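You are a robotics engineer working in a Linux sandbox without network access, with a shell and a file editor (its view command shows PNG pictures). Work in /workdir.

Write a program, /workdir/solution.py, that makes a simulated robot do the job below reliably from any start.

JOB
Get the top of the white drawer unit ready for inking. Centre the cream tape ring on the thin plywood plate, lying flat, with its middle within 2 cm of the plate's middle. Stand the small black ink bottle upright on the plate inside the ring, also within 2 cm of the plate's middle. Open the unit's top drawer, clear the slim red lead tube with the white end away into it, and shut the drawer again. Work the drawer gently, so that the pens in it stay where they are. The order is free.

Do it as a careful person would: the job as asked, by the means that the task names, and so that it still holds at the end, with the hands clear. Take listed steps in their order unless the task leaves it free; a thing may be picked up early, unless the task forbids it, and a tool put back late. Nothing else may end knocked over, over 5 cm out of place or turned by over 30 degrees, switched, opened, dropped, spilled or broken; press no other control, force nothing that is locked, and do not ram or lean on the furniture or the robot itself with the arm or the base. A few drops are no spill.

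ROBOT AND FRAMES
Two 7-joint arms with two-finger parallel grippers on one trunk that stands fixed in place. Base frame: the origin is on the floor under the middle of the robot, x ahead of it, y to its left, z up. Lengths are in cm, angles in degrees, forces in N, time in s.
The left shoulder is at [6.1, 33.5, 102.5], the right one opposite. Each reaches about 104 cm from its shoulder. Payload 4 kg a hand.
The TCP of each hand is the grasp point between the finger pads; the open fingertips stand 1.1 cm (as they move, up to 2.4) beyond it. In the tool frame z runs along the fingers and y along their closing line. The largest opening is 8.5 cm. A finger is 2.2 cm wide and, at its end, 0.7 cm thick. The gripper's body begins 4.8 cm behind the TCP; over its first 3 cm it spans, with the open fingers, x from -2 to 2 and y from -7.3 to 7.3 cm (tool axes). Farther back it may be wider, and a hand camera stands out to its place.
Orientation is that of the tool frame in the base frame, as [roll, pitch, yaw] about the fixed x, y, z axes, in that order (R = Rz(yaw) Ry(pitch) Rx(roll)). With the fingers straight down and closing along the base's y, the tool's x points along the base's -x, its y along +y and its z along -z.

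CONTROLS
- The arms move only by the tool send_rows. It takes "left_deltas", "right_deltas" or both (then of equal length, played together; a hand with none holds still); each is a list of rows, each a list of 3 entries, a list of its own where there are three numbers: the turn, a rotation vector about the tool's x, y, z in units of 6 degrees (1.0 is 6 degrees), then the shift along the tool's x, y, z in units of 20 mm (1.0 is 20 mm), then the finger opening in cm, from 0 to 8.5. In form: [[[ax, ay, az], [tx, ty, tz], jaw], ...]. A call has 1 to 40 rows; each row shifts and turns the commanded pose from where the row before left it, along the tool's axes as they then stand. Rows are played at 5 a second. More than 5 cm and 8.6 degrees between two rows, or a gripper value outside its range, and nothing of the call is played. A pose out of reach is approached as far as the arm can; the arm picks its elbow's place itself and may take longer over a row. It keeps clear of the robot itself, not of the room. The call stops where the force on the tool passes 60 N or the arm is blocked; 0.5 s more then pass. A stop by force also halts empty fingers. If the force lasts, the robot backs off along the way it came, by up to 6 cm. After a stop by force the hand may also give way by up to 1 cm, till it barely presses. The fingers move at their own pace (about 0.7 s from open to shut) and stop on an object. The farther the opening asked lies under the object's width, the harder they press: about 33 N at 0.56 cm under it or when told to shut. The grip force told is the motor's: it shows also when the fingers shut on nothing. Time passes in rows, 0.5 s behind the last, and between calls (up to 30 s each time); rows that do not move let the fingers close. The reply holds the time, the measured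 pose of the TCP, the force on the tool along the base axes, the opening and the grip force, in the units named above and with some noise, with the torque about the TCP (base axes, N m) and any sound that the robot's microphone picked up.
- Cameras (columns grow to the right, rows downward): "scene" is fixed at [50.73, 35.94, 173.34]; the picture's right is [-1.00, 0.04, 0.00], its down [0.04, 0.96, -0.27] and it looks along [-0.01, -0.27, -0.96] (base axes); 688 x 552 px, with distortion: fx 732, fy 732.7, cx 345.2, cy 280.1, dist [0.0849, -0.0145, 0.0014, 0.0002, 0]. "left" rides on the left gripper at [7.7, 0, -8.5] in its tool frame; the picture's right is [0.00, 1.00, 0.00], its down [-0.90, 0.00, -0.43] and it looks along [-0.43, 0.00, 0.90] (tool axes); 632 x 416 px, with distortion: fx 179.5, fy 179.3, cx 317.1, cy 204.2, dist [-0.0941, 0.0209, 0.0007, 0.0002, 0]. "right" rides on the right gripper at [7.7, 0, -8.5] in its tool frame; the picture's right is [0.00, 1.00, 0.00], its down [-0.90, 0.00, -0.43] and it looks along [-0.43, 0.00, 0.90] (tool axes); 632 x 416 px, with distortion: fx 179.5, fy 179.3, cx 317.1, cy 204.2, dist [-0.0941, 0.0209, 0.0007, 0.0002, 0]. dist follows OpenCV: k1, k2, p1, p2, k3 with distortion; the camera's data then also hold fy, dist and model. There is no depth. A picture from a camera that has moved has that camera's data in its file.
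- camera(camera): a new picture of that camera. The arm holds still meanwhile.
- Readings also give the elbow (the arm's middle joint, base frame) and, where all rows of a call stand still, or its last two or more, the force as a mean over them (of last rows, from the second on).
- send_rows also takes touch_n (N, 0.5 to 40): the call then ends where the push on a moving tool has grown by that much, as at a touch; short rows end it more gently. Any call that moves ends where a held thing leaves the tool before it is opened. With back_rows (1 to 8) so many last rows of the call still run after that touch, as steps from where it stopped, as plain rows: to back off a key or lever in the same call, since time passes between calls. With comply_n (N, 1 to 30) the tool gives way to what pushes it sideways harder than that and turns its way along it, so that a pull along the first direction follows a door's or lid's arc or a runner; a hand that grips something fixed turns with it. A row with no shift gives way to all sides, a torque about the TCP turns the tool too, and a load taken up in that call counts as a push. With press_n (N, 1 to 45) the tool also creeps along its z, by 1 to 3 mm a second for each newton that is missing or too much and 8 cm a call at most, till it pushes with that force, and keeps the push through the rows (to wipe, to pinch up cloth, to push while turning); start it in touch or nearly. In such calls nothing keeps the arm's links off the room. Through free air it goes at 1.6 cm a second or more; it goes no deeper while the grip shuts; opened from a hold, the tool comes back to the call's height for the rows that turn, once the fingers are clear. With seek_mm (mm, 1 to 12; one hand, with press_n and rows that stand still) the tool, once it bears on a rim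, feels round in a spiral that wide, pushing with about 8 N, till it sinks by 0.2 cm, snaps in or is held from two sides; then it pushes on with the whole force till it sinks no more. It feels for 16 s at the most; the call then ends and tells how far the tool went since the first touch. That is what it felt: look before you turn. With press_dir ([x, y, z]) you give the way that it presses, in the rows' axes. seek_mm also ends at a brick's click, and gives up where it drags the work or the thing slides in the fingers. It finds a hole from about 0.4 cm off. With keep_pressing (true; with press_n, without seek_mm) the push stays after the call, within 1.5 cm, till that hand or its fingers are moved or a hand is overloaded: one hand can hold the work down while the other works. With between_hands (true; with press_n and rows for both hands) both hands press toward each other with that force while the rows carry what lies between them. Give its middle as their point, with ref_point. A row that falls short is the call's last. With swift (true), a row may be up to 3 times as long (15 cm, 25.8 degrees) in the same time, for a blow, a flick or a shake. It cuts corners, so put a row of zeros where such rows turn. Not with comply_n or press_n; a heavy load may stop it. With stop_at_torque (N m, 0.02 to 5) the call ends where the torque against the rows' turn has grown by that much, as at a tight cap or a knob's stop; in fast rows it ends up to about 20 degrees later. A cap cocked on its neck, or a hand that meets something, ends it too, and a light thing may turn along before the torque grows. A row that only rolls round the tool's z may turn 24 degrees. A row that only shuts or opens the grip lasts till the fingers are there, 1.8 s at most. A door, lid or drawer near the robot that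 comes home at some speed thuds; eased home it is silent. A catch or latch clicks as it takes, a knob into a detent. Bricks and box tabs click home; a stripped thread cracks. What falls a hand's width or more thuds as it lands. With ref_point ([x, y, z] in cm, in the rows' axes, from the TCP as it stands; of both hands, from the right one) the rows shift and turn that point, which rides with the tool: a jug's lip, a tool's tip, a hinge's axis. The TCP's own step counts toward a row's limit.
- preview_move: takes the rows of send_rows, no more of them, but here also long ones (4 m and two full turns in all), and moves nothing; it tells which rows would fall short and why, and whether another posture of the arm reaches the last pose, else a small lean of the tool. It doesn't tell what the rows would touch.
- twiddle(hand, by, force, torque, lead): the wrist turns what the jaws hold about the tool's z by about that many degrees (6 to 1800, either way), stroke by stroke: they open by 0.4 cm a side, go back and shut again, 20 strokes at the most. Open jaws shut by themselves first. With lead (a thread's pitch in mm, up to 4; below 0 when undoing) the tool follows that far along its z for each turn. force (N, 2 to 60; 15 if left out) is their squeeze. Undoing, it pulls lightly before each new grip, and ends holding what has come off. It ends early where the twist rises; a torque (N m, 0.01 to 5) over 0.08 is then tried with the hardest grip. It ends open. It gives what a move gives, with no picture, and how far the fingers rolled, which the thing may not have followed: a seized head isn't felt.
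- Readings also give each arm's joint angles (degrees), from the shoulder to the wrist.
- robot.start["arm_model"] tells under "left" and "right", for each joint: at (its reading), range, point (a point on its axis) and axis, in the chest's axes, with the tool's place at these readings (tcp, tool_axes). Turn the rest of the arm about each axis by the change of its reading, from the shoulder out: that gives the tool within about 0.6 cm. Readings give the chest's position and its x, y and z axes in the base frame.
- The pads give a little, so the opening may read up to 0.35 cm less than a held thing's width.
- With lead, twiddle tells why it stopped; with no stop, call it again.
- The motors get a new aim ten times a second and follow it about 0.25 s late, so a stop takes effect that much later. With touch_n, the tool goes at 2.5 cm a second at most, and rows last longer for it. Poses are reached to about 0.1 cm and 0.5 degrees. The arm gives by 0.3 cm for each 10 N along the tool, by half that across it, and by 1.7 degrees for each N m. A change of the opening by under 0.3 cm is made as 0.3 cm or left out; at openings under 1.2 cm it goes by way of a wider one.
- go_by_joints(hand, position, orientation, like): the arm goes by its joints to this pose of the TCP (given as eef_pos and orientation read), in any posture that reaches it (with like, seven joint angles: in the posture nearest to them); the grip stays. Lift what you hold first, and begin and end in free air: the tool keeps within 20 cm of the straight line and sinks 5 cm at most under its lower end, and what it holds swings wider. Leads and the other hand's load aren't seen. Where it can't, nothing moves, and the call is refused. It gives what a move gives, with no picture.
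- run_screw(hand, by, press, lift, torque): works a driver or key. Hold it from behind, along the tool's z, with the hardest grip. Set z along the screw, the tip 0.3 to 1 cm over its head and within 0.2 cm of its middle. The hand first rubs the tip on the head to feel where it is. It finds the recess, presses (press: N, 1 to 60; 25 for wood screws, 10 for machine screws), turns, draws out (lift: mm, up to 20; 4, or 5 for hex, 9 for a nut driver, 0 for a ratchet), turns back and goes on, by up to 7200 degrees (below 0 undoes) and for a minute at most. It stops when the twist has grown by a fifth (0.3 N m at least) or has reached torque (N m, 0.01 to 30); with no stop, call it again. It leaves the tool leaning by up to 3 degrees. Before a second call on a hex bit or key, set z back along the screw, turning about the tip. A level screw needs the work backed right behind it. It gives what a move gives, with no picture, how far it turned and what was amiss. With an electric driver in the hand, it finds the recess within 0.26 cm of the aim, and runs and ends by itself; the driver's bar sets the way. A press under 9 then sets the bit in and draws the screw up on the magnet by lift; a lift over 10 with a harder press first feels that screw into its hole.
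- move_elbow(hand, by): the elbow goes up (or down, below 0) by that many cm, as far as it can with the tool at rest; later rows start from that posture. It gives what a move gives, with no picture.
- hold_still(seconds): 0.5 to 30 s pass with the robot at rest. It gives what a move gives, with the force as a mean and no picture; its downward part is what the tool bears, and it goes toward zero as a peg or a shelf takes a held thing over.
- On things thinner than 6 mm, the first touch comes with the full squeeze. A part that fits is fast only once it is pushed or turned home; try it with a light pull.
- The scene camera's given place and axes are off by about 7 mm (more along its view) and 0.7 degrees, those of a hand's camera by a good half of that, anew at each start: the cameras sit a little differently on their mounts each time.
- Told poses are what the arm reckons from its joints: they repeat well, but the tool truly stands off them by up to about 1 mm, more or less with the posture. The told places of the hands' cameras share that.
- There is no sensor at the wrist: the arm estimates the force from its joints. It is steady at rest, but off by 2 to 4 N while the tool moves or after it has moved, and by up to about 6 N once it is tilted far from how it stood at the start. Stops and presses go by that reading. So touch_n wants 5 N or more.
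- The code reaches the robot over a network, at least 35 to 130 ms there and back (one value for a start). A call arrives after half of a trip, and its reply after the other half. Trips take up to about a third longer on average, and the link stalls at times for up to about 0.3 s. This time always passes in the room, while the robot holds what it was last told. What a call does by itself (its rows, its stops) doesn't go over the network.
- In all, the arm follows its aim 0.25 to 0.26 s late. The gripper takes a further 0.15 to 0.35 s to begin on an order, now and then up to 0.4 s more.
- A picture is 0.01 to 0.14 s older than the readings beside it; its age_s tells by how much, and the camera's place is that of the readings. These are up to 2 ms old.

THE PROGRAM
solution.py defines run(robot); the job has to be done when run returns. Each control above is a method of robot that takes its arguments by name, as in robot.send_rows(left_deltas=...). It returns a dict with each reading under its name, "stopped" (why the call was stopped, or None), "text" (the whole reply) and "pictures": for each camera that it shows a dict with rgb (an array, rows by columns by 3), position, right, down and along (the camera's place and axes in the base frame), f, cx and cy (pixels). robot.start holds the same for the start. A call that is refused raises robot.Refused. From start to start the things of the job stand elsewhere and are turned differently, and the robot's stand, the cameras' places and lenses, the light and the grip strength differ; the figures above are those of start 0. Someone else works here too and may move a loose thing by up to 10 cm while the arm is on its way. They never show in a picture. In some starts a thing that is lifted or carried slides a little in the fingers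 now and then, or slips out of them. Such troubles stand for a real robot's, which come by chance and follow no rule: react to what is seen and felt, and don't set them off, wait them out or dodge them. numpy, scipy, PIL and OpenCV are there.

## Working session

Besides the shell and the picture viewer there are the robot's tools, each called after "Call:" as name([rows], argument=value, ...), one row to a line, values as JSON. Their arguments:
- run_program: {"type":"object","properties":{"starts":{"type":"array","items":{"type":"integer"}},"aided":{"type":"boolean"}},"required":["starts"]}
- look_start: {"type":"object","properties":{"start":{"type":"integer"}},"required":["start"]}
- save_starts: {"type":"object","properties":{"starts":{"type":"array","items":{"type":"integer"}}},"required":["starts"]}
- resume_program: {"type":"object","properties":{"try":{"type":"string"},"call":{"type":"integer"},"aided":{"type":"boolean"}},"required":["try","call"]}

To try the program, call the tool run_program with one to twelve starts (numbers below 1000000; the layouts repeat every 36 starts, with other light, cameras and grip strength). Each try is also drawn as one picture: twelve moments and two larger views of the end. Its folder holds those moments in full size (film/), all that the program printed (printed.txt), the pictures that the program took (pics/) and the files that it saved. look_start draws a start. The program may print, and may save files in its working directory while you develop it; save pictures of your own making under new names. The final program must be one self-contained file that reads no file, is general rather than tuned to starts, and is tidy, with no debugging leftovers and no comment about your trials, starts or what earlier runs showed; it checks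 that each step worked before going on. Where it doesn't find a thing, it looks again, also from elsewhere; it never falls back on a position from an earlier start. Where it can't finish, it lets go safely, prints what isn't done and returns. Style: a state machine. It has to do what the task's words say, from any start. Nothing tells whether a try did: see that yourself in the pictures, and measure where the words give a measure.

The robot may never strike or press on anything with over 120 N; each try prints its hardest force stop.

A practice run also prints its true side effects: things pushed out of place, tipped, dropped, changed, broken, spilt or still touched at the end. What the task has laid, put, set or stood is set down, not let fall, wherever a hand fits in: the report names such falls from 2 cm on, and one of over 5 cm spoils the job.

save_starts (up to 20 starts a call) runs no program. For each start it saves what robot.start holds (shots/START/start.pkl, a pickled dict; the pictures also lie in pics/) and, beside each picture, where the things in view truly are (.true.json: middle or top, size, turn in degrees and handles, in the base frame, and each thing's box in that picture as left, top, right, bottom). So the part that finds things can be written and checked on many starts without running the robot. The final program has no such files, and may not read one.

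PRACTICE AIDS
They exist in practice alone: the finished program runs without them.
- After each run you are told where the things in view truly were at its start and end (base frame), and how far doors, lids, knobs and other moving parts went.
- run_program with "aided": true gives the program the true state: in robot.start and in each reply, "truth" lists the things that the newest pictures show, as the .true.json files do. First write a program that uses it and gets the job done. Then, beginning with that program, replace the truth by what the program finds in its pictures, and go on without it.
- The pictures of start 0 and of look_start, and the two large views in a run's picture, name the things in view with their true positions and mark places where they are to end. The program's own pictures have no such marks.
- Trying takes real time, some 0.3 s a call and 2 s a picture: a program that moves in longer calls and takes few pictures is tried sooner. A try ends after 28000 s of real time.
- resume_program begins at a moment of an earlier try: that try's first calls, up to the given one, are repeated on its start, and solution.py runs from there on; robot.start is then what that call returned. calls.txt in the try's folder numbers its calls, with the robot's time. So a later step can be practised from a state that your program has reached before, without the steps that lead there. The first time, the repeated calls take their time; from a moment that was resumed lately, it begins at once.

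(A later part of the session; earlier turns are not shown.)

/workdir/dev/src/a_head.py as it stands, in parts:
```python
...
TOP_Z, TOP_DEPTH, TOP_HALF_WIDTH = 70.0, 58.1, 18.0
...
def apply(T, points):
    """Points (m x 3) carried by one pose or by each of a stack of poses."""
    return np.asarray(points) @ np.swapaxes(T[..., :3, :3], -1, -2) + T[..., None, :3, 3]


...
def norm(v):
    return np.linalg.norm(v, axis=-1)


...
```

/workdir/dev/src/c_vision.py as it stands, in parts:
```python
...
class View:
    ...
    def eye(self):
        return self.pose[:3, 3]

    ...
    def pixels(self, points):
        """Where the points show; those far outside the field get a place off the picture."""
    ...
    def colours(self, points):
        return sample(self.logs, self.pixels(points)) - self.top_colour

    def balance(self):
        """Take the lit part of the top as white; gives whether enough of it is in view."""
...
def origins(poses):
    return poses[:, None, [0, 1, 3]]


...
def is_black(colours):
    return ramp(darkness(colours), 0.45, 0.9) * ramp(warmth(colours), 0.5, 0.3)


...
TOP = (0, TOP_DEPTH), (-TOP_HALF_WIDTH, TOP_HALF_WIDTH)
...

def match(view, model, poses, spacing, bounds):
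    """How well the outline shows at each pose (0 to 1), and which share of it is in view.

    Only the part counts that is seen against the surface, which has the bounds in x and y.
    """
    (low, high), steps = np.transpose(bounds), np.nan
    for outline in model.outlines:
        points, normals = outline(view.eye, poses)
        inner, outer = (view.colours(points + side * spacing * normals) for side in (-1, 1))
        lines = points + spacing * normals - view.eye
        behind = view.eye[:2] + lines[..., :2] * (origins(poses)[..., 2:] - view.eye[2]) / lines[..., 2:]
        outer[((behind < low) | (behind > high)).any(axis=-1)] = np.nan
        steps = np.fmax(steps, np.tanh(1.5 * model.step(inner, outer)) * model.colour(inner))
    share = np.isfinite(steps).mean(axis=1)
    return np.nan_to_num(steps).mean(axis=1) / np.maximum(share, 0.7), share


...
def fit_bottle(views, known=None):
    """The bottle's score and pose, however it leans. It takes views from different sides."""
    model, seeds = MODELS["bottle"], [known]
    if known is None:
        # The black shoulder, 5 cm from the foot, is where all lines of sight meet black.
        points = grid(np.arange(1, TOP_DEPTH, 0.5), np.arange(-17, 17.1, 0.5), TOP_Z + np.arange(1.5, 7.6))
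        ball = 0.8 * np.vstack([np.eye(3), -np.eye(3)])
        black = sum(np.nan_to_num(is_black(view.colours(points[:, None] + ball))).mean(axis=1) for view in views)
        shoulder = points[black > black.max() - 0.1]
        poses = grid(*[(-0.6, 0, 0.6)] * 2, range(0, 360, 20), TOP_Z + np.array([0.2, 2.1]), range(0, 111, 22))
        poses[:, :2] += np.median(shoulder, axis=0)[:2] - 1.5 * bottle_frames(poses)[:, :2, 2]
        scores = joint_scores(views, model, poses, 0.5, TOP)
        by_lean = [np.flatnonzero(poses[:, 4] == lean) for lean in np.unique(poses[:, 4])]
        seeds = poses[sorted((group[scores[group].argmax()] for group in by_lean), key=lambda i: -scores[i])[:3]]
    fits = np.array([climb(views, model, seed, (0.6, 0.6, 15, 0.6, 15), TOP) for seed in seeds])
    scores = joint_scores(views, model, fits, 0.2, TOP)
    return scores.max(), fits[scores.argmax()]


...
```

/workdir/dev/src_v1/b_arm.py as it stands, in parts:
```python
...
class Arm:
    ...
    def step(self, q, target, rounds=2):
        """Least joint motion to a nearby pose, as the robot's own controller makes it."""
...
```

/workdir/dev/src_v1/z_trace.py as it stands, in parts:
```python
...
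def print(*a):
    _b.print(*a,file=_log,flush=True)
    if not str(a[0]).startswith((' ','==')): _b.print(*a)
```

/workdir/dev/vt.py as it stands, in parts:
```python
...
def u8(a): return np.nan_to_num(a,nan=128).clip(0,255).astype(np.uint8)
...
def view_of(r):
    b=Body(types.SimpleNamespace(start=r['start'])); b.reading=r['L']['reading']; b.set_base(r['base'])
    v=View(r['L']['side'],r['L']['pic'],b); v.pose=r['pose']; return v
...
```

```bash
cd /workdir/dev; for f in tf.py mkviews.py replay.py mock.py src/z_*.py; do echo "#### $f"; cat $f; done
```

```text
#### tf.py
"""joint bottle fit on sets of views"""
from vt import *
def one(a):
    f,ids=a; RR={int(r['id'].split('/')[1]):r for r in pickle.load(open(f'/tmp/views_{f}.pkl','rb'))}
    V=[view_of(RR[i]) for i in ids]
    for v in V:
        if not v.balance(): v.top_colour=np.full(3,np.nanpercentile(v.white,92))
    t0=time.process_time(); sc,p=fit_bottle(V)
    tr=[t for t in RR[ids[-1]]['L']['truth'] if t['name']=='ink bottle cap']; T=RR[ids[-1]]['T'].get('bottle')
    cap=apply(RR[ids[-1]]['base'],[tr[0]['centre']])[0] if tr else None
    return f'{f} {ids} sc {sc:.2f} fit {p.round(1)} true {T.round(1)} trueyaw {bearing(cap[:2]-T[:2]) if tr else 0:.0f} cpu {time.process_time()-t0:.1f} eyes {[v.eye.round().astype(int).tolist() for v in V]}'
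if __name__=='__main__':
    from multiprocessing import Pool
    A=[('011_start9',(9,10)),('011_start9',(9,10,11)),('011_start9',(14,15)),('011_start9',(19,20,21)),('011_start9',(20,21)),('011_start9',(24,25)),('011_start9',(29,30)),('011_start0',(9,10)),('011_start0',(10,11,12)),('011_start1',(9,10)),('011_start20',(9,10)),
       ('010_start37',(20,21)),('010_start47',(19,20)),('010_start47',(36,37)),('010_start42',(19,20)),('010_start66',(20,21)),('010_start56',(18,19)),('010_start43',(17,18)),('010_start55',(1,2))]
    for x in Pool(2).imap(one,A): print(x,flush=True)
#### mkviews.py
"""calibrate every run once and cache the views with the truth in the fitted frame"""
from vt import *
NM={'drafting tape':'ring','plywood blank':'plate','ink bottle':'bottle','lead tube':'tube'}
def one(d):
    s=sno(d); out=[]
    st=pickle.load(open(d+'/start.pkl','rb')) if os.path.exists(d+'/start.pkl') else common.start(s)
    b=Body(types.SimpleNamespace(start=st))
    views=[View(c,p,b) for c,p in b.reading['pictures'].items()]
    sc,U=search_top(views); cal=Calibration(U); cal.learn(views)
    for k,L in enumerate(looks(d)):
        b.reading=L['reading']; b.set_base(cal.base(cal.values)); v=View(L['side'],L['pic'],b); cal.place(v)
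        if v.eye[2]>78 and v.open_hand and cal.count(L['side'])<7: cal.learn([v])
        B=cal.base(cal.values); T={}
        for t in L['truth'] or []:
            if t['name']=='white unit top drawer': T['travel']=t['now']
            if t['name'] in NM and 'centre' in t:
                p=apply(B,[t['centre']])[0]
                if abs(p[1])>19 or p[2]>85 or (t['name']=='lead tube' and p[2]<68 and p[1]>4): continue
                T[NM[t['name']]]=np.r_[p[:2],t['yaw']+bearing(B[:,0]),t['foot_top_z'][0],t['tilt']]
        T.setdefault('travel',L['travel'])
        out.append(dict(id=f'{s}/{k+1}',told=v.told,pose=v.pose,T=T,L=L,base=B,start={k:x for k,x in st.items() if k!='pictures'},held=L['reading'][L['side']+'_finger_force']>2))
    pickle.dump(out,open(f'/tmp/views_{os.path.basename(d)}.pkl','wb'))
if __name__=='__main__':
    from multiprocessing import Pool
    Pool(2).map(one,runs(*sys.argv[1:]))
#### replay.py
"""replay recorded looks through Scene; print only the bad ones"""
from vt import *
def one(f):
    RR=pickle.load(open(f,'rb')); S=Scene(); out=[]; whites={}; prev=None; E=[]
    for r in RR:
        T=r['T']; L=r['L']
        if r['held']: continue
        v=view_of(r)
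        if v.balance(): whites[v.camera]=v.top_colour
        v.top_colour=whites.get(v.camera,np.full(3,np.nanpercentile(v.white,92)))
        if 'things' in L:
            for n in list(S.things):
                if n not in L['things'] and n in prev['L']['things']: del S.things[n]
        if prev is not None and abs(T['travel']-prev['T']['travel'])>2 and S.travel is not None:
            S.reckon(0.0 if T['travel']<1 else S.travel+T['travel']-prev['T']['travel'])
        if S.travel and S.travel>15 and 25<norm(v.eye-[-24,0,62])<33 and v.eye[0]<-20 and S.lane is None: S.free_spots(v)
        t0=time.process_time(); seen=S.update(v); prev=r; bad=[]
        for n,t in S.things.items():
            if n in T:
                d=t.xy-T[n][:2]
                if n=='tube': d=np.array([(abs(d@direction(T[n][2]))-0.65)/2,d@direction(T[n][2]+90)])
                if n in seen and norm(d)>0.5 or t.lying!=(n=='bottle' and T[n][4]>45) or (n=='tube' and T[n][3]<69): bad.append('%s e%.2f%s'%(n,norm(d),' L'*t.lying))
        if S.travel is None or 'handle' in seen and abs(S.travel-T['travel'])>0.44: bad.append('travel %s/%.1f'%(S.travel and round(S.travel,2),T['travel']))
        if v.eye[0]<-T['travel']-5 and v.eye[2]<80 and 'handle' not in seen: bad.append('no handle')
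        if 'tube' in T and T['tube'][3]>69 and S.stowed: bad.append('false stowed')
        for n in Scene.NAMES:
            if n in T and n not in S.things and T[n][3]>69.9 and v.eye[2]>78: bad.append('no '+n)
        if bad: out.append(r['id'].split('/')[1]+':'+','.join(bad))
    return RR[0]['id'].split('/')[0],'stowed' if S.stowed else 'NOT',' '.join(out)
if __name__=='__main__':
    from multiprocessing import Pool
    for x in Pool(2).imap(one,sorted(glob.glob('/tmp/views_%s.pkl'%sys.argv[1]))): print(*x,flush=True)
#### mock.py
"""Kinematic mock of the robot with perfect perception: checks planning on all layouts."""
import sys,io,contextlib,time,os
os.environ['OPENBLAS_NUM_THREADS']='1'
import numpy as np
import common
src=''.join(open('/workdir/dev/src/'+f).read() for f in('a_head.py','b_arm.py','c_vision.py','d_job.py','z_trace.py','z_aided.py'))
src=src[:src.index('import builtins as _b')]+src[src.index('# ---- development stand-in'):]
exec(compile(src,'sol','exec'))
class Mock:
    class Refused(Exception): pass
    def __init__(m,s,shake=0,seed=0):
        m.start=dict(common.start(s)); m.th=common.truth(s); m.start['truth']=list(m.th.values())
        m.arms={h:Arm(h,m.start) for h in SIDES}; m.q={h:np.radians(m.start[h+'_joint angles']) for h in SIDES}
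        m.gap={h:8.5 for h in SIDES}; m.held=None; m.t=0; m.worst=99; m.job=None
        if shake:
            rng=np.random.default_rng(seed); R,o=common.hframe(s)
            n=rng.choice(['lead tube','ink bottle','drafting tape']); t=m.th[n]
            for _ in range(200):
                p=np.array(t['centre'])+np.r_[direction(rng.uniform(0,360))*rng.uniform(4,10),0]; u=R.T@(p-o); yaw=t['yaw']+(rng.uniform(-30,30) if n=='lead tube' else 0)
                pts=p[:2]+(np.outer(np.linspace(-6,6,7),direction(yaw)) if n=='lead tube' else np.zeros((1,2))); r={'lead tube':1,'ink bottle':1.8,'drafting tape':4}[n]
                U=(np.c_[pts,pts[:,0]*0]-o)@R
                if U[:,0].min()<3.4+r or abs(U[:,1]).max()>18-r: continue
                sol=[solid(v['centre'],v['yaw'],np.array(v['size'][:2])/2,(0,100)) for k,v in m.th.items() if k!=n and k in('lead tube','ink bottle','drafting tape','plywood blank') and not(n=='drafting tape' and k=='plywood blank')]
                if clearance(np.c_[pts,pts[:,0]*0+70],r,sol)>0.5: t['centre']=p.tolist(); t['yaw']=yaw; print('moved',n,u.round(1),round(yaw)); break
    def reply(m,stopped=None):
        r=dict(stopped=stopped,text='',clock=m.t)
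        for h in SIDES:
            T=m.arms[h].forward(m.q[h])[0][0]
            r[h+'_eef_pos']=T[:3,3].tolist(); r[h+'_orientation']=Rotation.from_matrix(T[:3,:3]).as_euler('xyz',degrees=True).tolist()
            r[h+'_joint angles']=np.degrees(m.q[h]).tolist(); r[h+'_finger_gap']=m.gap[h]; r[h+'_finger_force']=30 if m.held else 0; r[h+'_force']=[]
        return r
    def send_rows(m,left_deltas=None,right_deltas=None,**k):
        h='left' if left_deltas else 'right'; a=m.arms[h]; T=a.forward(m.q[h])[0][0]; m.t+=0.6
        for r,t,j in left_deltas or right_deltas:
            assert norm(np.array(r))*6<=8.6 and norm(np.array(t))*2<=5
            D=pose(np.array(t)*2); D[:3,:3]=Rotation.from_rotvec(np.array(r)*6,degrees=True).as_matrix(); T0=T; T=T@D; m.t+=0.2
            m.q[h]=a.step(m.q[h][None],T,3)[0]
            if a.joint_room(m.q[h])<0: print('LIMIT!',np.degrees(m.q[h]).round())
            if m.held and j>m.gap[h]: m.held=None
            if not m.held:
                if j<m.gap[h]-0.1:
                    for n,w in(('lead tube',1.6),('ink bottle',3.2),('drafting tape',7.6),('white unit top drawer',.9)):
                        t_=m.th[n]; c=np.array(t_['handles'][0] if 'handles' in t_ else t_['centre'])
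                        if norm(c-apply(T,[[0,0,1.2]])[0])<3.5 and j<w: m.held=n; j=w; t_['yaw']=bearing(T[:,1])+90
                m.gap[h]=j
            elif m.held=='white unit top drawer':
                t_=m.th[m.held]; ax=np.array(t_['axis']); ax=ax/norm(ax); d=max((T-T0)[:3,3]@ax,-t_['now']); t_['now']+=d; t_['handles']=[(t_['handles'][0]+d*ax).tolist()]
            else:
                t_=m.th[m.held]; M=T@np.linalg.inv(T0); c=apply(M,[t_['centre']])[0]; dz=c[2]-t_['centre'][2]
                t_['centre']=c.tolist(); t_['yaw']+=bearing(M[:,0]); t_['foot_top_z']=[z+dz for z in t_['foot_top_z']]
        if not m.held or m.held!='white unit top drawer':
            for n in('lead tube','ink bottle','drafting tape'):
                if n!=m.held:
                    f=m.th[n]['foot_top_z']; z=min((58.8,70.0,70.4),key=lambda z:abs(z-f[0]-0.15)); m.th[n]['foot_top_z']=[z,z+f[1]-f[0]]
        return m.reply()
    def go_by_joints(m,hand,position,orientation,like):
        q=np.radians(like); m.t+=0.8+np.degrees(np.abs(q-m.q[hand]).max())/20; m.q[hand]=q; return m.reply()
    def camera(m,camera): return dict(truth=list(m.th.values()),pictures={camera:{}})
open_=open
def one(a):
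    s,shake=a; buf=io.StringIO(); t=time.process_time()
    with contextlib.redirect_stdout(buf):
        m=Mock(s,shake,s+100*shake)
        try: Aided(m).run()
        except Exception as e:
            import traceback; print('CRASH',traceback.format_exc())
    o=buf.getvalue(); open_(f'/tmp/mock_{s}_{shake}.txt','w').write(o)
    L=o.split('\n'); out=[]; st=''
    for l in L:
        if l.startswith('=='): st=l[3:7]; last=None
        elif l.startswith('  plan'): last=l; out.append(st+':'+l.split()[1][0]+l[l.index('['):l.index('] cost')+1].replace(' ','').replace('False','F')) if st not in('SURV',) else out.append(l.split()[1][0]+l[l.index("["):l.index("] cost")+1].replace(" ",""))
        elif l and not l.startswith(' '): out.append('<'+l[:70]+'>')
    return f'{s} t{m.t:.0f} cpu{time.process_time()-t:.0f} hops{o.count(" hop ")} '+' '.join(out)
if __name__=='__main__':
    from multiprocessing import Pool
    shake=int(sys.argv[1]); S=[int(x) for x in sys.argv[2:]] or range(36)
    with Pool(2) as p:
        for r in p.imap(one,[(s,shake) for s in S]): print(r[:420],flush=True)
#### src/z_aided.py


# ---- development stand-in for the eyes (mock only) ----
import types, time
class Aided(Job):
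    now=''
    def find_unit(self):
        t=[t for t in self.robot.start['truth'] if t['name']=='white unit top drawer'][0]
        a=-np.array(t['axis']); a/=norm(a)
        o=np.array(t['handles'][0])+a*(t['now']-BAR_X); o[2]=0
        self.body.set_base(np.linalg.inv(pose(o,z=bearing(a))))
        self.eyes={s:np.array([7.7,0,-8.5]) for s in SIDES}; self.calibration=True
        self.scene.free_spots=lambda view:[(abs(x-10)/4,np.array([FRONT_THICKNESS-self.scene.travel+x,-6.5])) for x in (8.5,10,11.5)]
        self.look()
        return State.SURVEY
    def has_moved(self,name): return False
    def look(self):
        B=self.body.base; seen=set(); S=self.scene
        for t in self.robot.camera(camera=self.side)['truth']:
            if 'centre' not in t: continue
            p=apply(B,[t['centre']])[0]
            if t['name']=='white unit top drawer': S.travel=t['now']; seen.add('handle')
            n={'drafting tape':'ring','plywood blank':'plate','ink bottle':'bottle','lead tube':'tube'}.get(t['name'])
            if not n: continue
            seen.add(n)
            if n=='tube' and p[2]<68: S.stowed=True; continue
            S.things[n]=Thing(p[:2],t['yaw']+bearing(B[:,0]),t['foot_top_z'][0],0.2,n=='bottle' and t['tilt']>45)
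        return seen
#### src/z_dump.py


# ---- development dump: pictures, readings and (where given) errors against the truth ----
import pickle as _pickle
_NM={'drafting tape':'ring','plywood blank':'plate','ink bottle':'bottle','lead tube':'tube'}
def _truth(B,truth):
    T={}
    for t in truth or []:
        if t['name']=='white unit top drawer': T['travel']=t['now']
        if t['name'] in _NM and 'centre' in t:
            p=apply(B,[t['centre']])[0]
            if abs(p[1])>19 or p[2]>85 or (t['name']=='lead tube' and p[2]<68 and p[1]>4): continue
            T[_NM[t['name']]]=np.r_[p[:2],t['yaw']+bearing(B[:,0]),t['foot_top_z'][0],t['tilt']]
    return T
def _dump():
    n=[0]
    def picture(self,camera):
        r=self.robot.camera(camera=camera); n[0]+=1; self.last=r.get('truth')
        pic=dict(r['pictures'][camera]); pic['rgb']=cv2.imencode('.png',pic['rgb'])[1]
        _pickle.dump(dict(pic=pic,truth=self.last,side=camera,reading={k:v for k,v in self.body.reading.items() if k not in('pictures','truth','text')},things={k:tuple(v) for k,v in self.scene.things.items()},travel=self.scene.travel,state=self.now,held=self.held),open(f'look_{n[0]:02d}.pkl','wb'))
        return View(camera,r['pictures'][camera],self.body)
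    Job.picture=picture
    notes=[]
    osight=Scene.sight
    def sight(self,view,name):
        s,l=osight(self,view,name); notes.append('%s%s %.2f/%.1f'%(name[:2],'L'*l,s.score,s.share)); return s,l
    Scene.sight=sight
    olook=Job.look
    def look(self):
        notes.clear(); t=_time.process_time(); seen=olook(self); S=self.scene; T=_truth(self.body.base,self.last); out=[]
        for k,v in S.things.items():
            e=''
            if k in T:
                d=v.xy-T[k][:2]
                if k=='tube': d=np.array([abs(d@direction(T[k][2]))-0.65,d@direction(T[k][2]+90)])
                e=' e%.2f'%norm(d)+('!!' if norm(d)>0.5 else '')
            out.append('%s%s(%.1f,%.1f%s)%s'%(k[:2],'*'*(k not in seen),*v.xy,',%.0f'%v.yaw if k=='tube' or v.lying else '',e))
        print('  look',n[0],self.side[0],self.view.eye.round().astype(int).tolist(),'tr',None if S.travel is None else round(S.travel,2),'H' if 'handle' in seen else '-','(%.2f)'%T['travel'] if 'travel' in T else '','stowed'*S.stowed,' '.join(out),'|',' '.join(notes),'cpu%.1f'%(_time.process_time()-t))
        return seen
    Job.look=look
    omoved=Job.has_moved
    def has_moved(self,name):
        notes.clear(); m=omoved(self,name); print('  look',n[0],'moved?',m,*notes); return m
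    Job.has_moved=has_moved
    ofs=Scene.free_spots
    def free_spots(self,view):
        s=ofs(self,view); print('  spots',[(round(float(c),2),p.round(1).tolist()) for c,p in s]); return s
    Scene.free_spots=free_spots
_dump()
def run(robot):
    _pickle.dump({k:v for k,v in robot.start.items()},open('start.pkl','wb'))
    Job(robot).run()
#### src/z_tip.py

# ---- development test: let the bottle go over the ring's wall, once ----
def _tip():
    ot=Job.transfer; done=[]
    def transfer(self,name,choices,make_legs,onto=None):
        if name!='bottle' or done: return ot(self,name,choices,make_legs,onto)
        done.append(1)
        grip,up,over,drop,away=self.approach(name,choices,make_legs)
        self.take(name,grip.pose); self.move(up.pose,pace=1.5)
        rng=np.random.default_rng(int(abs(self.robot.start['right_eef_pos'][0])*100))
        d=rng.choice([1.9,2.3,4.1,4.4,4.4]); print('  tip at',d)
        L=norm(up.pose[:3,3]-over.pose[:3,3])
        self.move(between(up.pose,over.pose,np.array([1-d/L]))[0],pace=1.5)
        self.body.grip(self.side,8.5); self.robot.hold_still(seconds=2); self.held=None
        raise Setback('test: let go')
    Job.transfer=transfer
    oc=Job.choose
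    def choose(self):
        self.tries[State.STOW_TUBE]=9; self.tries[State.SHUT_DRAWER]=9
        return oc(self)
    Job.choose=choose
_tip()
#### src/z_trace.py


# ---- development trace ----
import time as _time
def _trace():
    op=Job.plan
    def plan(self,*a):
        t=_time.process_time(); p=op(self,*a)
        print('  plan',p.arm.side,[np.round(c,1).tolist() if not isinstance(c,bool) else c for c in p.choice],'cost %.1f'%p.cost,'q',np.degrees(p.postures[0]).round().astype(int).tolist(),'cpu %.1f'%(_time.process_time()-t)); return p
    Job.plan=plan
    osend=Body.send
    def send(self,side,rows,**k):
        s=osend(self,side,rows,**k); r=self.reading
        print('    t%.0f'%r['clock'],side[0],len(rows),k or '',self.tcp(side)[:3,3].round(2).tolist(),'F',r[side+'_force'],'gap',r[side+'_finger_gap'],r[side+'_finger_force'],(s or '')[:75],[l for l in r['text'].split('\n') if 'sound' in l or 'heard' in l] or ''); return s
    Body.send=send
    oh=Body.hop
    def hop(self,side,goal):
        q=self.joints(side); oh(self,side,goal)
        print('    t%.0f hop'%self.reading['clock'],side,np.degrees(goal-q).round().astype(int).tolist(),'err %.1f'%np.degrees(np.abs(goal-self.joints(side)).max()))
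    Body.hop=hop
    for s in State:
        f=getattr(Job,s.name.lower(),None)
        if f and s is not State.CHOOSE:
            def g(self,f=f,s=s):
                print('==',s.name); self.now=s.name; return f(self)
            setattr(Job,s.name.lower(),g)
_trace()

import builtins as _b
_log=open('log.txt','w')
def print(*a):
    _b.print(*a,file=_log,flush=True)
    if not str(a[0]).startswith((' ','==')): _b.print(*a)
```

```bash
cd /workdir/dev; cat vt.py; python - <<'E'
import re
p='src/c_vision.py'; s=open(p).read()
s=s.replace('''def match(view, model, poses, spacing, bounds):
    """How well the outline shows at each pose (0 to 1), and which share of it is in view.

    Only the part counts that is seen against the surface, which has the bounds in x and y.
    """
    (low, high), steps = np.transpose(bounds), np.nan
    for outline in model.outlines:
        points, normals = outline(view.eye, poses)
        inner, outer = (view.colours(points + side * spacing * normals) for side in (-1, 1))
        lines = points + spacing * normals - view.eye
        behind = view.eye[:2] + lines[..., :2] * (origins(poses)[..., 2:] - view.eye[2]) / lines[..., 2:]
        outer[((behind < low) | (behind > high)).any(axis=-1)] = np.nan
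        steps = np.fmax(steps, np.tanh(1.5 * model.step(inner, outer)) * model.colour(inner))
''','''def colours_against(view, points, height, bounds):
    """The colours of the points that are seen against the surface of that height and bounds."""
    (low, high), lines = np.transpose(bounds), points - view.eye
    behind = view.eye[:2] + lines[..., :2] * (height - view.eye[2]) / lines[..., 2:]
    return np.where(((behind > low) & (behind < high)).all(axis=-1, keepdims=True), view.colours(points), np.nan)


def match(view, model, poses, spacing, bounds):
    """How well the outline shows at each pose (0 to 1), and which share of it is in view."""
    steps = np.nan
    for outline in model.outlines:
        points, normals = outline(view.eye, poses)
        inner = view.colours(points - spacing * normals)
        outer = colours_against(view, points + spacing * normals, origins(poses)[..., 2:], bounds)
        steps = np.fmax(steps, np.tanh(1.5 * model.step(inner, outer)) * model.colour(inner))
''')
s=s.replace('''        black = sum(np.nan_to_num(is_black(view.colours(points[:, None] + ball))).mean(axis=1) for view in views)
        shoulder = points[black > black.max() - 0.1]
''','''        black = sum(np.nan_to_num(is_black(colours_against(view, points[:, None] + ball, TOP_Z, TOP))).mean(axis=1)
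                    for view in views)
        shoulder = points[(black > black.max() - 0.1) & (norm(points - points[black.argmax()]) < 6)]
''')
open(p,'w').write(s)
E
python tf.py
```

```text
"""vision test helpers"""
import os; os.environ['OPENBLAS_NUM_THREADS']='1'
import pickle,glob,types,time,sys,json
import common
from mont import mont
exec(compile(''.join(open('/workdir/dev/src/'+f).read() for f in('a_head.py','b_arm.py','c_vision.py')),'sol','exec'))
cv2.setNumThreads(1)
def truebase(s):
    t=common.truth(s%36)['white unit top drawer']; a=-np.array(t['axis']); a/=norm(a)
    o=np.array(t['handles'][0])+a*(t['now']-BAR_X); o[2]=0
    return np.linalg.inv(pose(o,z=bearing(a)))
def body_of(s):
    return Body(types.SimpleNamespace(start=common.start(s)))
def runs(pat='00[78]'): return sorted(glob.glob(f'/workdir/runs/{pat}_start*'))
def sno(d): return int(d.split('start')[-1])
def looks(d):
    A=[pickle.load(open(f,'rb')) for f in sorted(glob.glob(d+'/look*.pkl'))]
    for L in A:
        if L['pic']['rgb'].ndim<3: L['pic']['rgb']=cv2.imdecode(L['pic']['rgb'],1)
    return A
def ortho(v,layer,z=70,xs=(-8,63),ys=(-22,22),step=0.2):
    X,Y=np.arange(xs[1],xs[0],-step),np.arange(ys[1],ys[0],-step)
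    return sample(layer,v.pixels(grid(X,Y,[z]))).reshape(len(X),len(Y),-1)
def u8(a): return np.nan_to_num(a,nan=128).clip(0,255).astype(np.uint8)
def cached(pat='*'):
    return [r for f in sorted(glob.glob(f'/tmp/views_{pat}.pkl')) for r in pickle.load(open(f,'rb'))]
def view_of(r):
    b=Body(types.SimpleNamespace(start=r['start'])); b.reading=r['L']['reading']; b.set_base(r['base'])
    v=View(r['L']['side'],r['L']['pic'],b); v.pose=r['pose']; return v
np.set_printoptions(suppress=True,linewidth=200)
def overlay(v,model,p,half=45,k=5,label=''):
    pts,nn=model.outlines[-1](v.eye,np.array(p,float)[None,:4]); px=v.pixels(pts)[0]; c=px.mean(0).round().astype(int)
    im=cv2.copyMakeBorder(u8(v.rgb)[...,::-1],200,200,200,200,0)[c[1]-half+200:c[1]+half+200,c[0]-half+200:c[0]+half+200]
    im=cv2.resize((255*(im/255.)**0.75).astype(np.uint8),None,fx=k,fy=k,interpolation=cv2.INTER_CUBIC)
    for q in px: cv2.circle(im,tuple((((q-c+half)+.5)*k-.5).round().astype(int).tolist()),1,(0,255,0),-1)
    cv2.putText(im,label,(3,14),0,.5,(0,0,255),1); return im
011_start9 (9, 10) sc 0.71 fit [28.5  5.8 45.6 70.4 62.9] true [ 28.6   5.6 -65.   69.7  60. ] trueyaw 47 cpu 1.1 eyes [[21, 4, 95], [-12, 0, 96]]
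011_start9 (9, 10, 11) sc 0.75 fit [28.6  5.8 46.3 70.2 60.6] true [ 28.6   5.6 -65.   69.7  60. ] trueyaw 47 cpu 1.7 eyes [[21, 4, 95], [-12, 0, 96], [21, 7, 92]]
011_start9 (14, 15) sc 0.74 fit [27.9  6.5  7.7 71.9 82.5] true [ 28.    6.3 -83.   70.2  60. ] trueyaw 9 cpu 1.1 eyes [[22, 7, 91], [-7, 0, 101]]
011_start9 (19, 20, 21) sc 0.68 fit [27.8  6.6 13.3 71.8 79.2] true [ 27.8   6.8 -81.   70.2  60. ] trueyaw 9 cpu 1.8 eyes [[24, 7, 91], [-11, -9, 96], [10, -4, 98]]
011_start9 (20, 21) sc 0.57 fit [ 28.4   7.  224.8  69.6  25.5] true [ 27.8   6.8 -81.   70.2  60. ] trueyaw 9 cpu 1.1 eyes [[-11, -9, 96], [10, -4, 98]]
011_start9 (24, 25) sc 0.65 fit [ 18.9 -11.1  -5.7  70.4  93.3] true [ 18.7 -11.1 -95.   69.6  90. ] trueyaw -4 cpu 1.1 eyes [[14, -9, 93], [21, 7, 90]]
011_start9 (29, 30) sc 0.66 fit [ 16.7 -10.1 176.9  70.4  80.2] true [ 18.7 -11.1 -95.   69.6  90. ] trueyaw -4 cpu 1.1 eyes [[17, 6, 95], [-12, 0, 96]]
011_start0 (9, 10) sc 0.83 fit [ 26.    3.5 205.9  72.2  19.2] true [ 25.8   3.3 -81.   72.3   0. ] trueyaw 0 cpu 1.2 eyes [[22, 3, 96], [-12, -10, 96]]
011_start0 (10, 11, 12) sc 0.64 fit [25.7  3.2 55.  72.   5.9] true [ 25.8   3.3 -81.   72.3   0. ] trueyaw 0 cpu 1.7 eyes [[-12, -10, 96], [25, 4, 94], [25, 4, 94]]
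011_start1 (9, 10) sc 0.55 fit [ 24.6   0.6 173.3  70.   52. ] true [ 23.1   0.5 -88.1  70.    0. ] trueyaw 0 cpu 1.1 eyes [[31, -2, 95], [-13, 1, 96]]
011_start20 (9, 10) sc 0.90 fit [ 21.4  -1.2 199.6  69.9   5.8] true [ 21.4  -1.2 -73.9  70.    0. ] trueyaw 0 cpu 1.1 eyes [[19, 0, 95], [-11, -9, 95]]
010_start37 (20, 21) sc 0.71 fit [ 27.8   5.3 193.5  70.1   9.5] true [ 27.3   5.1 -64.   70.4   0. ] trueyaw 0 cpu 1.1 eyes [[34, 1, 93], [-12, -10, 96]]
010_start47 (19, 20) sc 0.68 fit [ 27.6   5.  179.5  70.4  15.2] true [ 27.5   4.8 -71.1  70.4   0. ] trueyaw 0 cpu 1.0 eyes [[29, 3, 94], [-13, 0, 95]]
010_start47 (36, 37) sc 0.87 fit [28.   5.2  9.7 70.1 -9. ] true [ 27.5   4.8 -71.1  70.4   0. ] trueyaw 0 cpu 1.1 eyes [[-13, 0, 95], [18, 3, 100]]
010_start42 (19, 20) sc 0.79 fit [ 27.7   5.1 194.1  70.2   6.3] true [ 27.3   5.1 -69.9  70.4   0. ] trueyaw 0 cpu 1.1 eyes [[34, 0, 93], [-11, -10, 96]]
010_start66 (20, 21) sc 0.71 fit [ 27.3   5.1 137.8  70.6   0.5] true [ 27.2   4.9 -80.   70.4   0. ] trueyaw 0 cpu 1.1 eyes [[23, 5, 94], [-12, 10, 96]]
010_start56 (18, 19) sc 0.65 fit [ 27.6   5.  183.9  70.2  15.4] true [ 27.3   4.9 -70.   70.4   0. ] trueyaw 0 cpu 1.1 eyes [[29, 2, 94], [-13, 0, 96]]
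010_start43 (17, 18) sc 0.93 fit [ 12.8 -12.  176.4  69.9   1.2] true [ 12.7 -11.9 -95.1  70.    0. ] trueyaw 0 cpu 1.2 eyes [[7, -11, 95], [-11, -9, 96]]
010_start55 (1, 2) sc 0.84 fit [ 12.2 -11.9  39.3  69.9   1.3] true [ 12.2 -12.  -90.2  70.    0. ] trueyaw 0 cpu 1.1 eyes [[-11, -9, 95], [12, -6, 98]]
```

```bash
cd /workdir/dev; cat mont.py; cat > tg.py <<'E'
from vt import *
def crop(f,i,half=36,k=5):
    r={int(r['id'].split('/')[1]):r for r in pickle.load(open(f'/tmp/views_{f}.pkl','rb'))}[i]; v=view_of(r)
    T=r['T'].get('bottle'); 
    if T is None: return np.zeros((2*half*k,2*half*k,3),np.uint8)
    c=v.pixels(np.array([[T[0],T[1],73]]))[0].round().astype(int)
    im=cv2.copyMakeBorder(u8(v.rgb)[...,::-1],200,200,200,200,0)[c[1]-half+200:c[1]+half+200,c[0]-half+200:c[0]+half+200]
    im=cv2.resize((255*(im/255.)**0.7).astype(np.uint8),None,fx=k,fy=k,interpolation=cv2.INTER_CUBIC)
    cv2.putText(im,f'{f[4:]}/{i} {T[4]:.0f}',(3,14),0,.5,(0,0,255),1); return im
A=[('011_start9',i) for i in (9,10,11,14,15,20,21,24,25,29,30)]+[('011_start1',9),('011_start1',10),('011_start0',9),('011_start0',10),('010_start47',19),('010_start47',20),('010_start55',1),('010_start55',2),('010_start56',19)]
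ims=[crop(*a) for a in A]
cv2.imwrite('m.png',np.vstack([np.hstack(ims[i:i+5]) for i in range(0,20,5)]))
E
python tg.py
```

```text
import sys,cv2,numpy as np,os
def mont(files,out,cols=2,scale=1.0):
    ims=[]
    for f in files:
        im=cv2.imread(f) if isinstance(f,str) else f
        im=cv2.resize(im,None,fx=scale,fy=scale,interpolation=cv2.INTER_CUBIC if scale>1 else cv2.INTER_AREA)
        if isinstance(f,str): cv2.putText(im,f[-28:],(4,14),0,0.45,(0,255,0),1)
        ims.append(im)
    H=max(i.shape[0] for i in ims);W=max(i.shape[1] for i in ims)
    M=np.zeros((H*((len(ims)+cols-1)//cols),W*cols,3),np.uint8)
    for k,i in enumerate(ims): M[k//cols*H:k//cols*H+i.shape[0],k%cols*W:k%cols*W+i.shape[1]]=i
    cv2.imwrite(out,M)
if __name__=='__main__': mont(sys.argv[3:],'/workdir/dev/m.png',int(sys.argv[1]),float(sys.argv[2]))
```

View /workdir/dev/m.png

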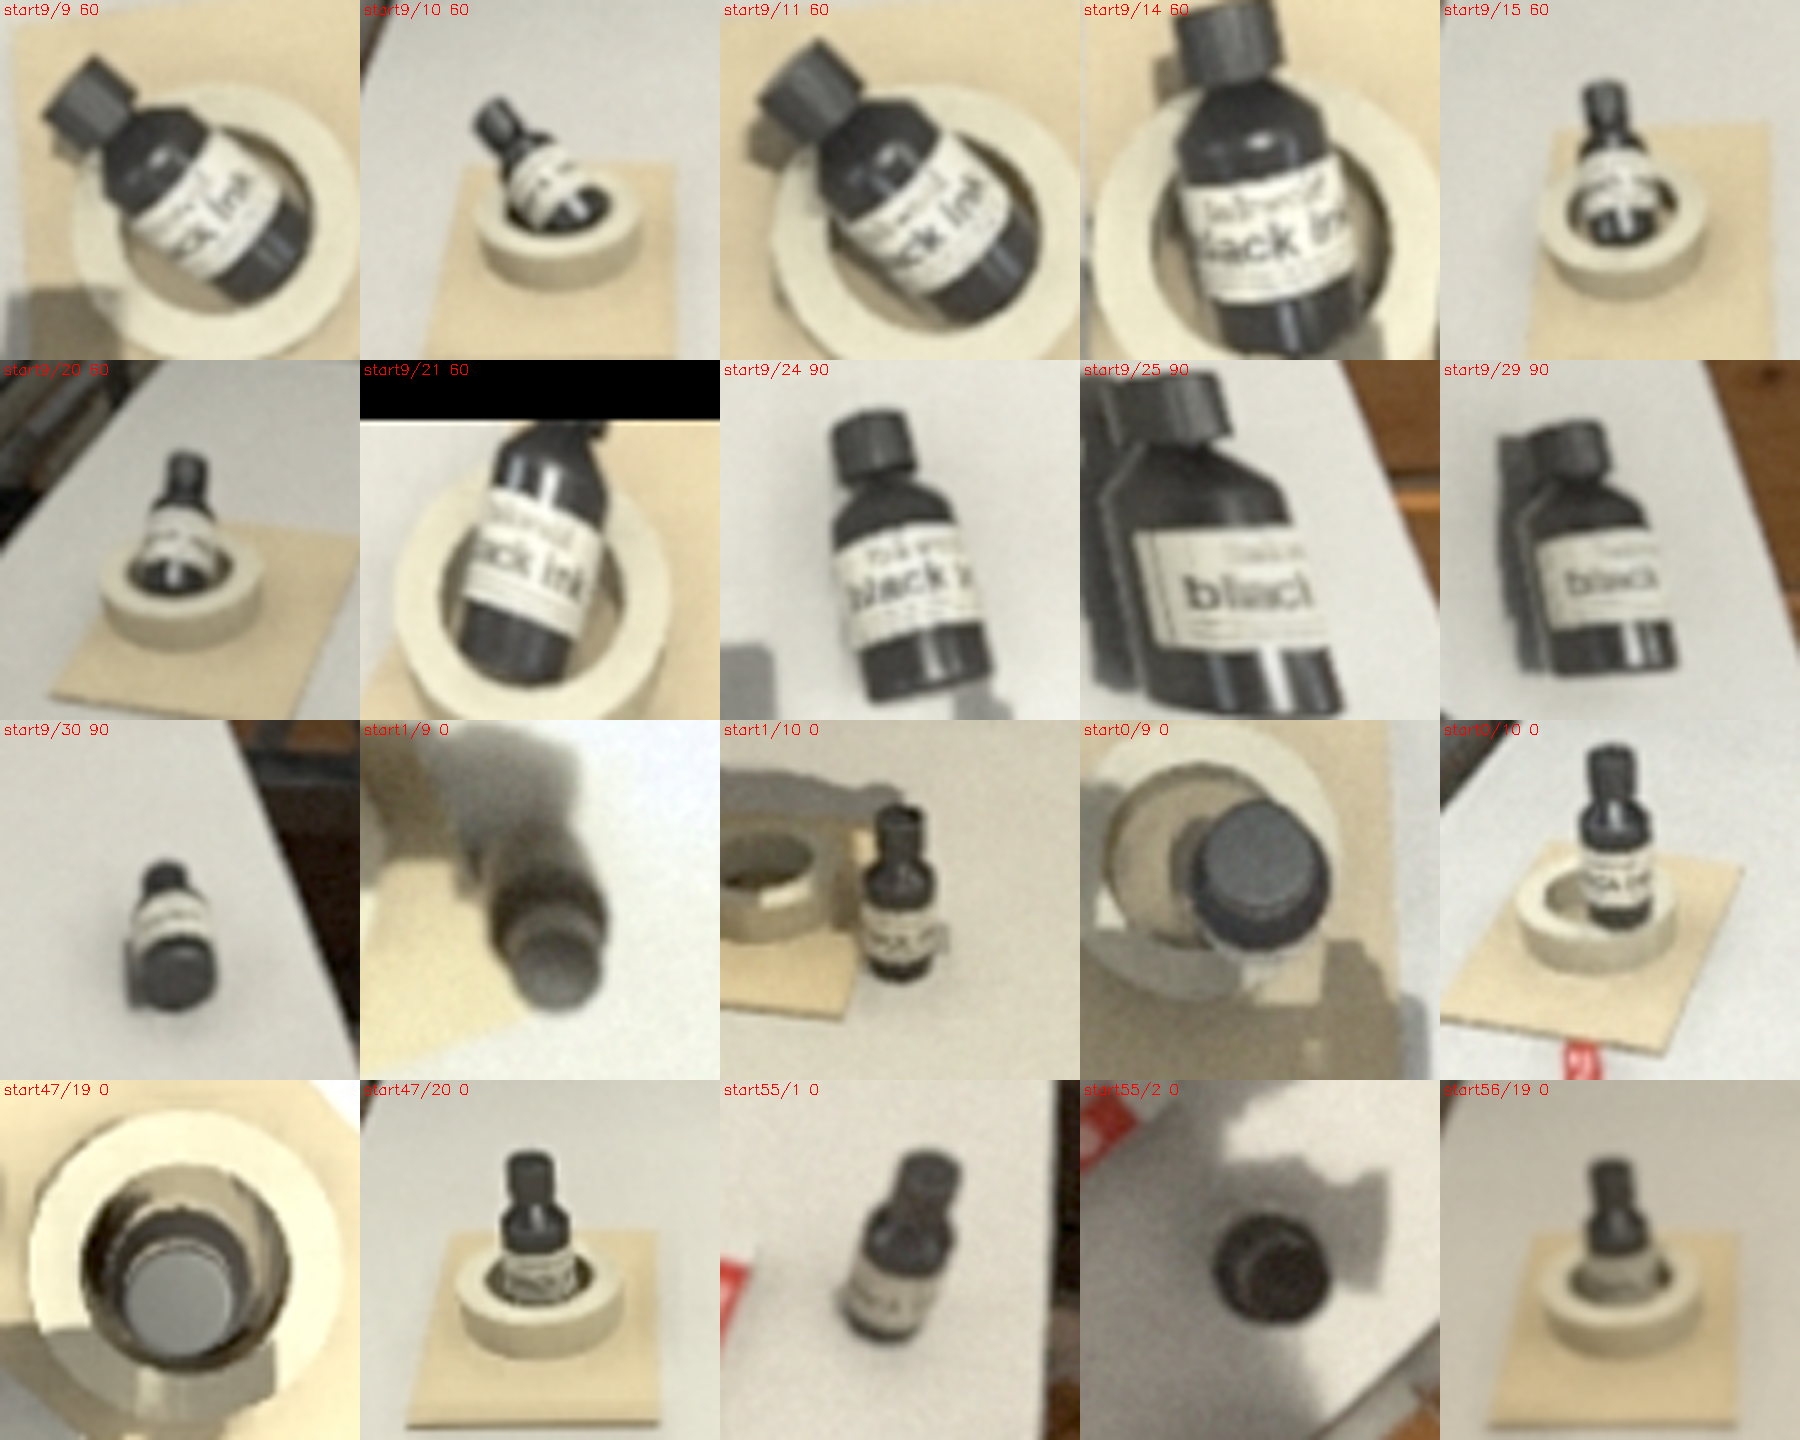

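```bash
cd /workdir/dev; cat > tf2.py <<'E'
"""variants of the joint bottle fit"""
from vt import *
A=[('011_start9',(9,10)),('011_start9',(10,11)),('011_start9',(14,15)),('011_start9',(19,20,21)),('011_start9',(20,21)),('011_start9',(24,25)),('011_start9',(29,30)),('011_start9',(24,30)),('011_start0',(9,10)),('011_start0',(10,11,12)),('011_start1',(9,10)),('011_start20',(9,10)),
       ('010_start37',(20,21)),('010_start47',(19,20)),('010_start47',(36,37)),('010_start42',(19,20)),('010_start66',(20,21)),('010_start56',(18,19)),('010_start43',(17,18)),('010_start55',(1,2))]
def load(a):
    f,ids=a; RR={int(r['id'].split('/')[1]):r for r in pickle.load(open(f'/tmp/views_{f}.pkl','rb'))}
    V=[view_of(RR[i]) for i in ids]
    for v in V:
        if not v.balance(): v.top_colour=np.full(3,np.nanpercentile(v.white,92))
    R=RR[ids[-1]]; tr={t['name']:t for t in R['L']['truth']}; T=R['T'].get('bottle')
    b=apply(R['base'],[tr['ink bottle']['centre']])[0]; cap=apply(R['base'],[tr['ink bottle cap']['centre']])[0] if 'ink bottle cap' in tr else b+[0,0,1]
    return V,b,cap,T,tr
if __name__=='__main__':
    for a in A[:1]+A[5:6]+A[11:12]:
        V,b,cap,T,tr=load(a); print(b.round(2),cap.round(2),T.round(2),tr['ink bottle'],tr.get('ink bottle cap'))
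E
python tf2.py
```

```text
[28.55  5.64 73.3 ] [30.25  7.47 74.8 ] [ 28.55   5.64 -65.01  69.7   60.  ] {'name': 'ink bottle', 'centre': [78.2, 25.5, 73.3], 'size': [3.2, 3.2, 6.6], 'yaw': -20.0, 'tilt': 60, 'foot_top_z': [69.7, 76.9]} {'name': 'ink bottle cap', 'centre': [78.1, 28.0, 74.8], 'size': [2.1, 2.1, 1.5], 'yaw': -20.0, 'tilt': 60, 'foot_top_z': [73.1, 76.4]}
[ 18.72 -11.12  71.6 ] [ 21.62 -11.33  71.6 ] [ 18.72 -11.12 -95.01  69.6   90.  ] {'name': 'ink bottle', 'centre': [83.1, 6.7, 71.6], 'size': [3.2, 3.2, 6.6], 'yaw': -50.0, 'tilt': 90, 'foot_top_z': [69.6, 73.6]} {'name': 'ink bottle cap', 'centre': [85.3, 8.6, 71.6], 'size': [2.1, 2.1, 1.5], 'yaw': -50.0, 'tilt': 90, 'foot_top_z': [70.2, 72.9]}
[21.42 -1.24 73.3 ] [21.42 -1.24 76.2 ] [ 21.42  -1.24 -73.88  70.     0.  ] {'name': 'ink bottle', 'centre': [67.4, 19.0, 73.3], 'size': [3.2, 3.2, 6.6], 'yaw': -29.0, 'tilt': 0, 'foot_top_z': [70.0, 76.6]} {'name': 'ink bottle cap', 'centre': [67.4, 19.0, 76.2], 'size': [2.1, 2.1, 1.5], 'yaw': -29.0, 'tilt': 0, 'foot_top_z': [75.5, 77.0]}
```

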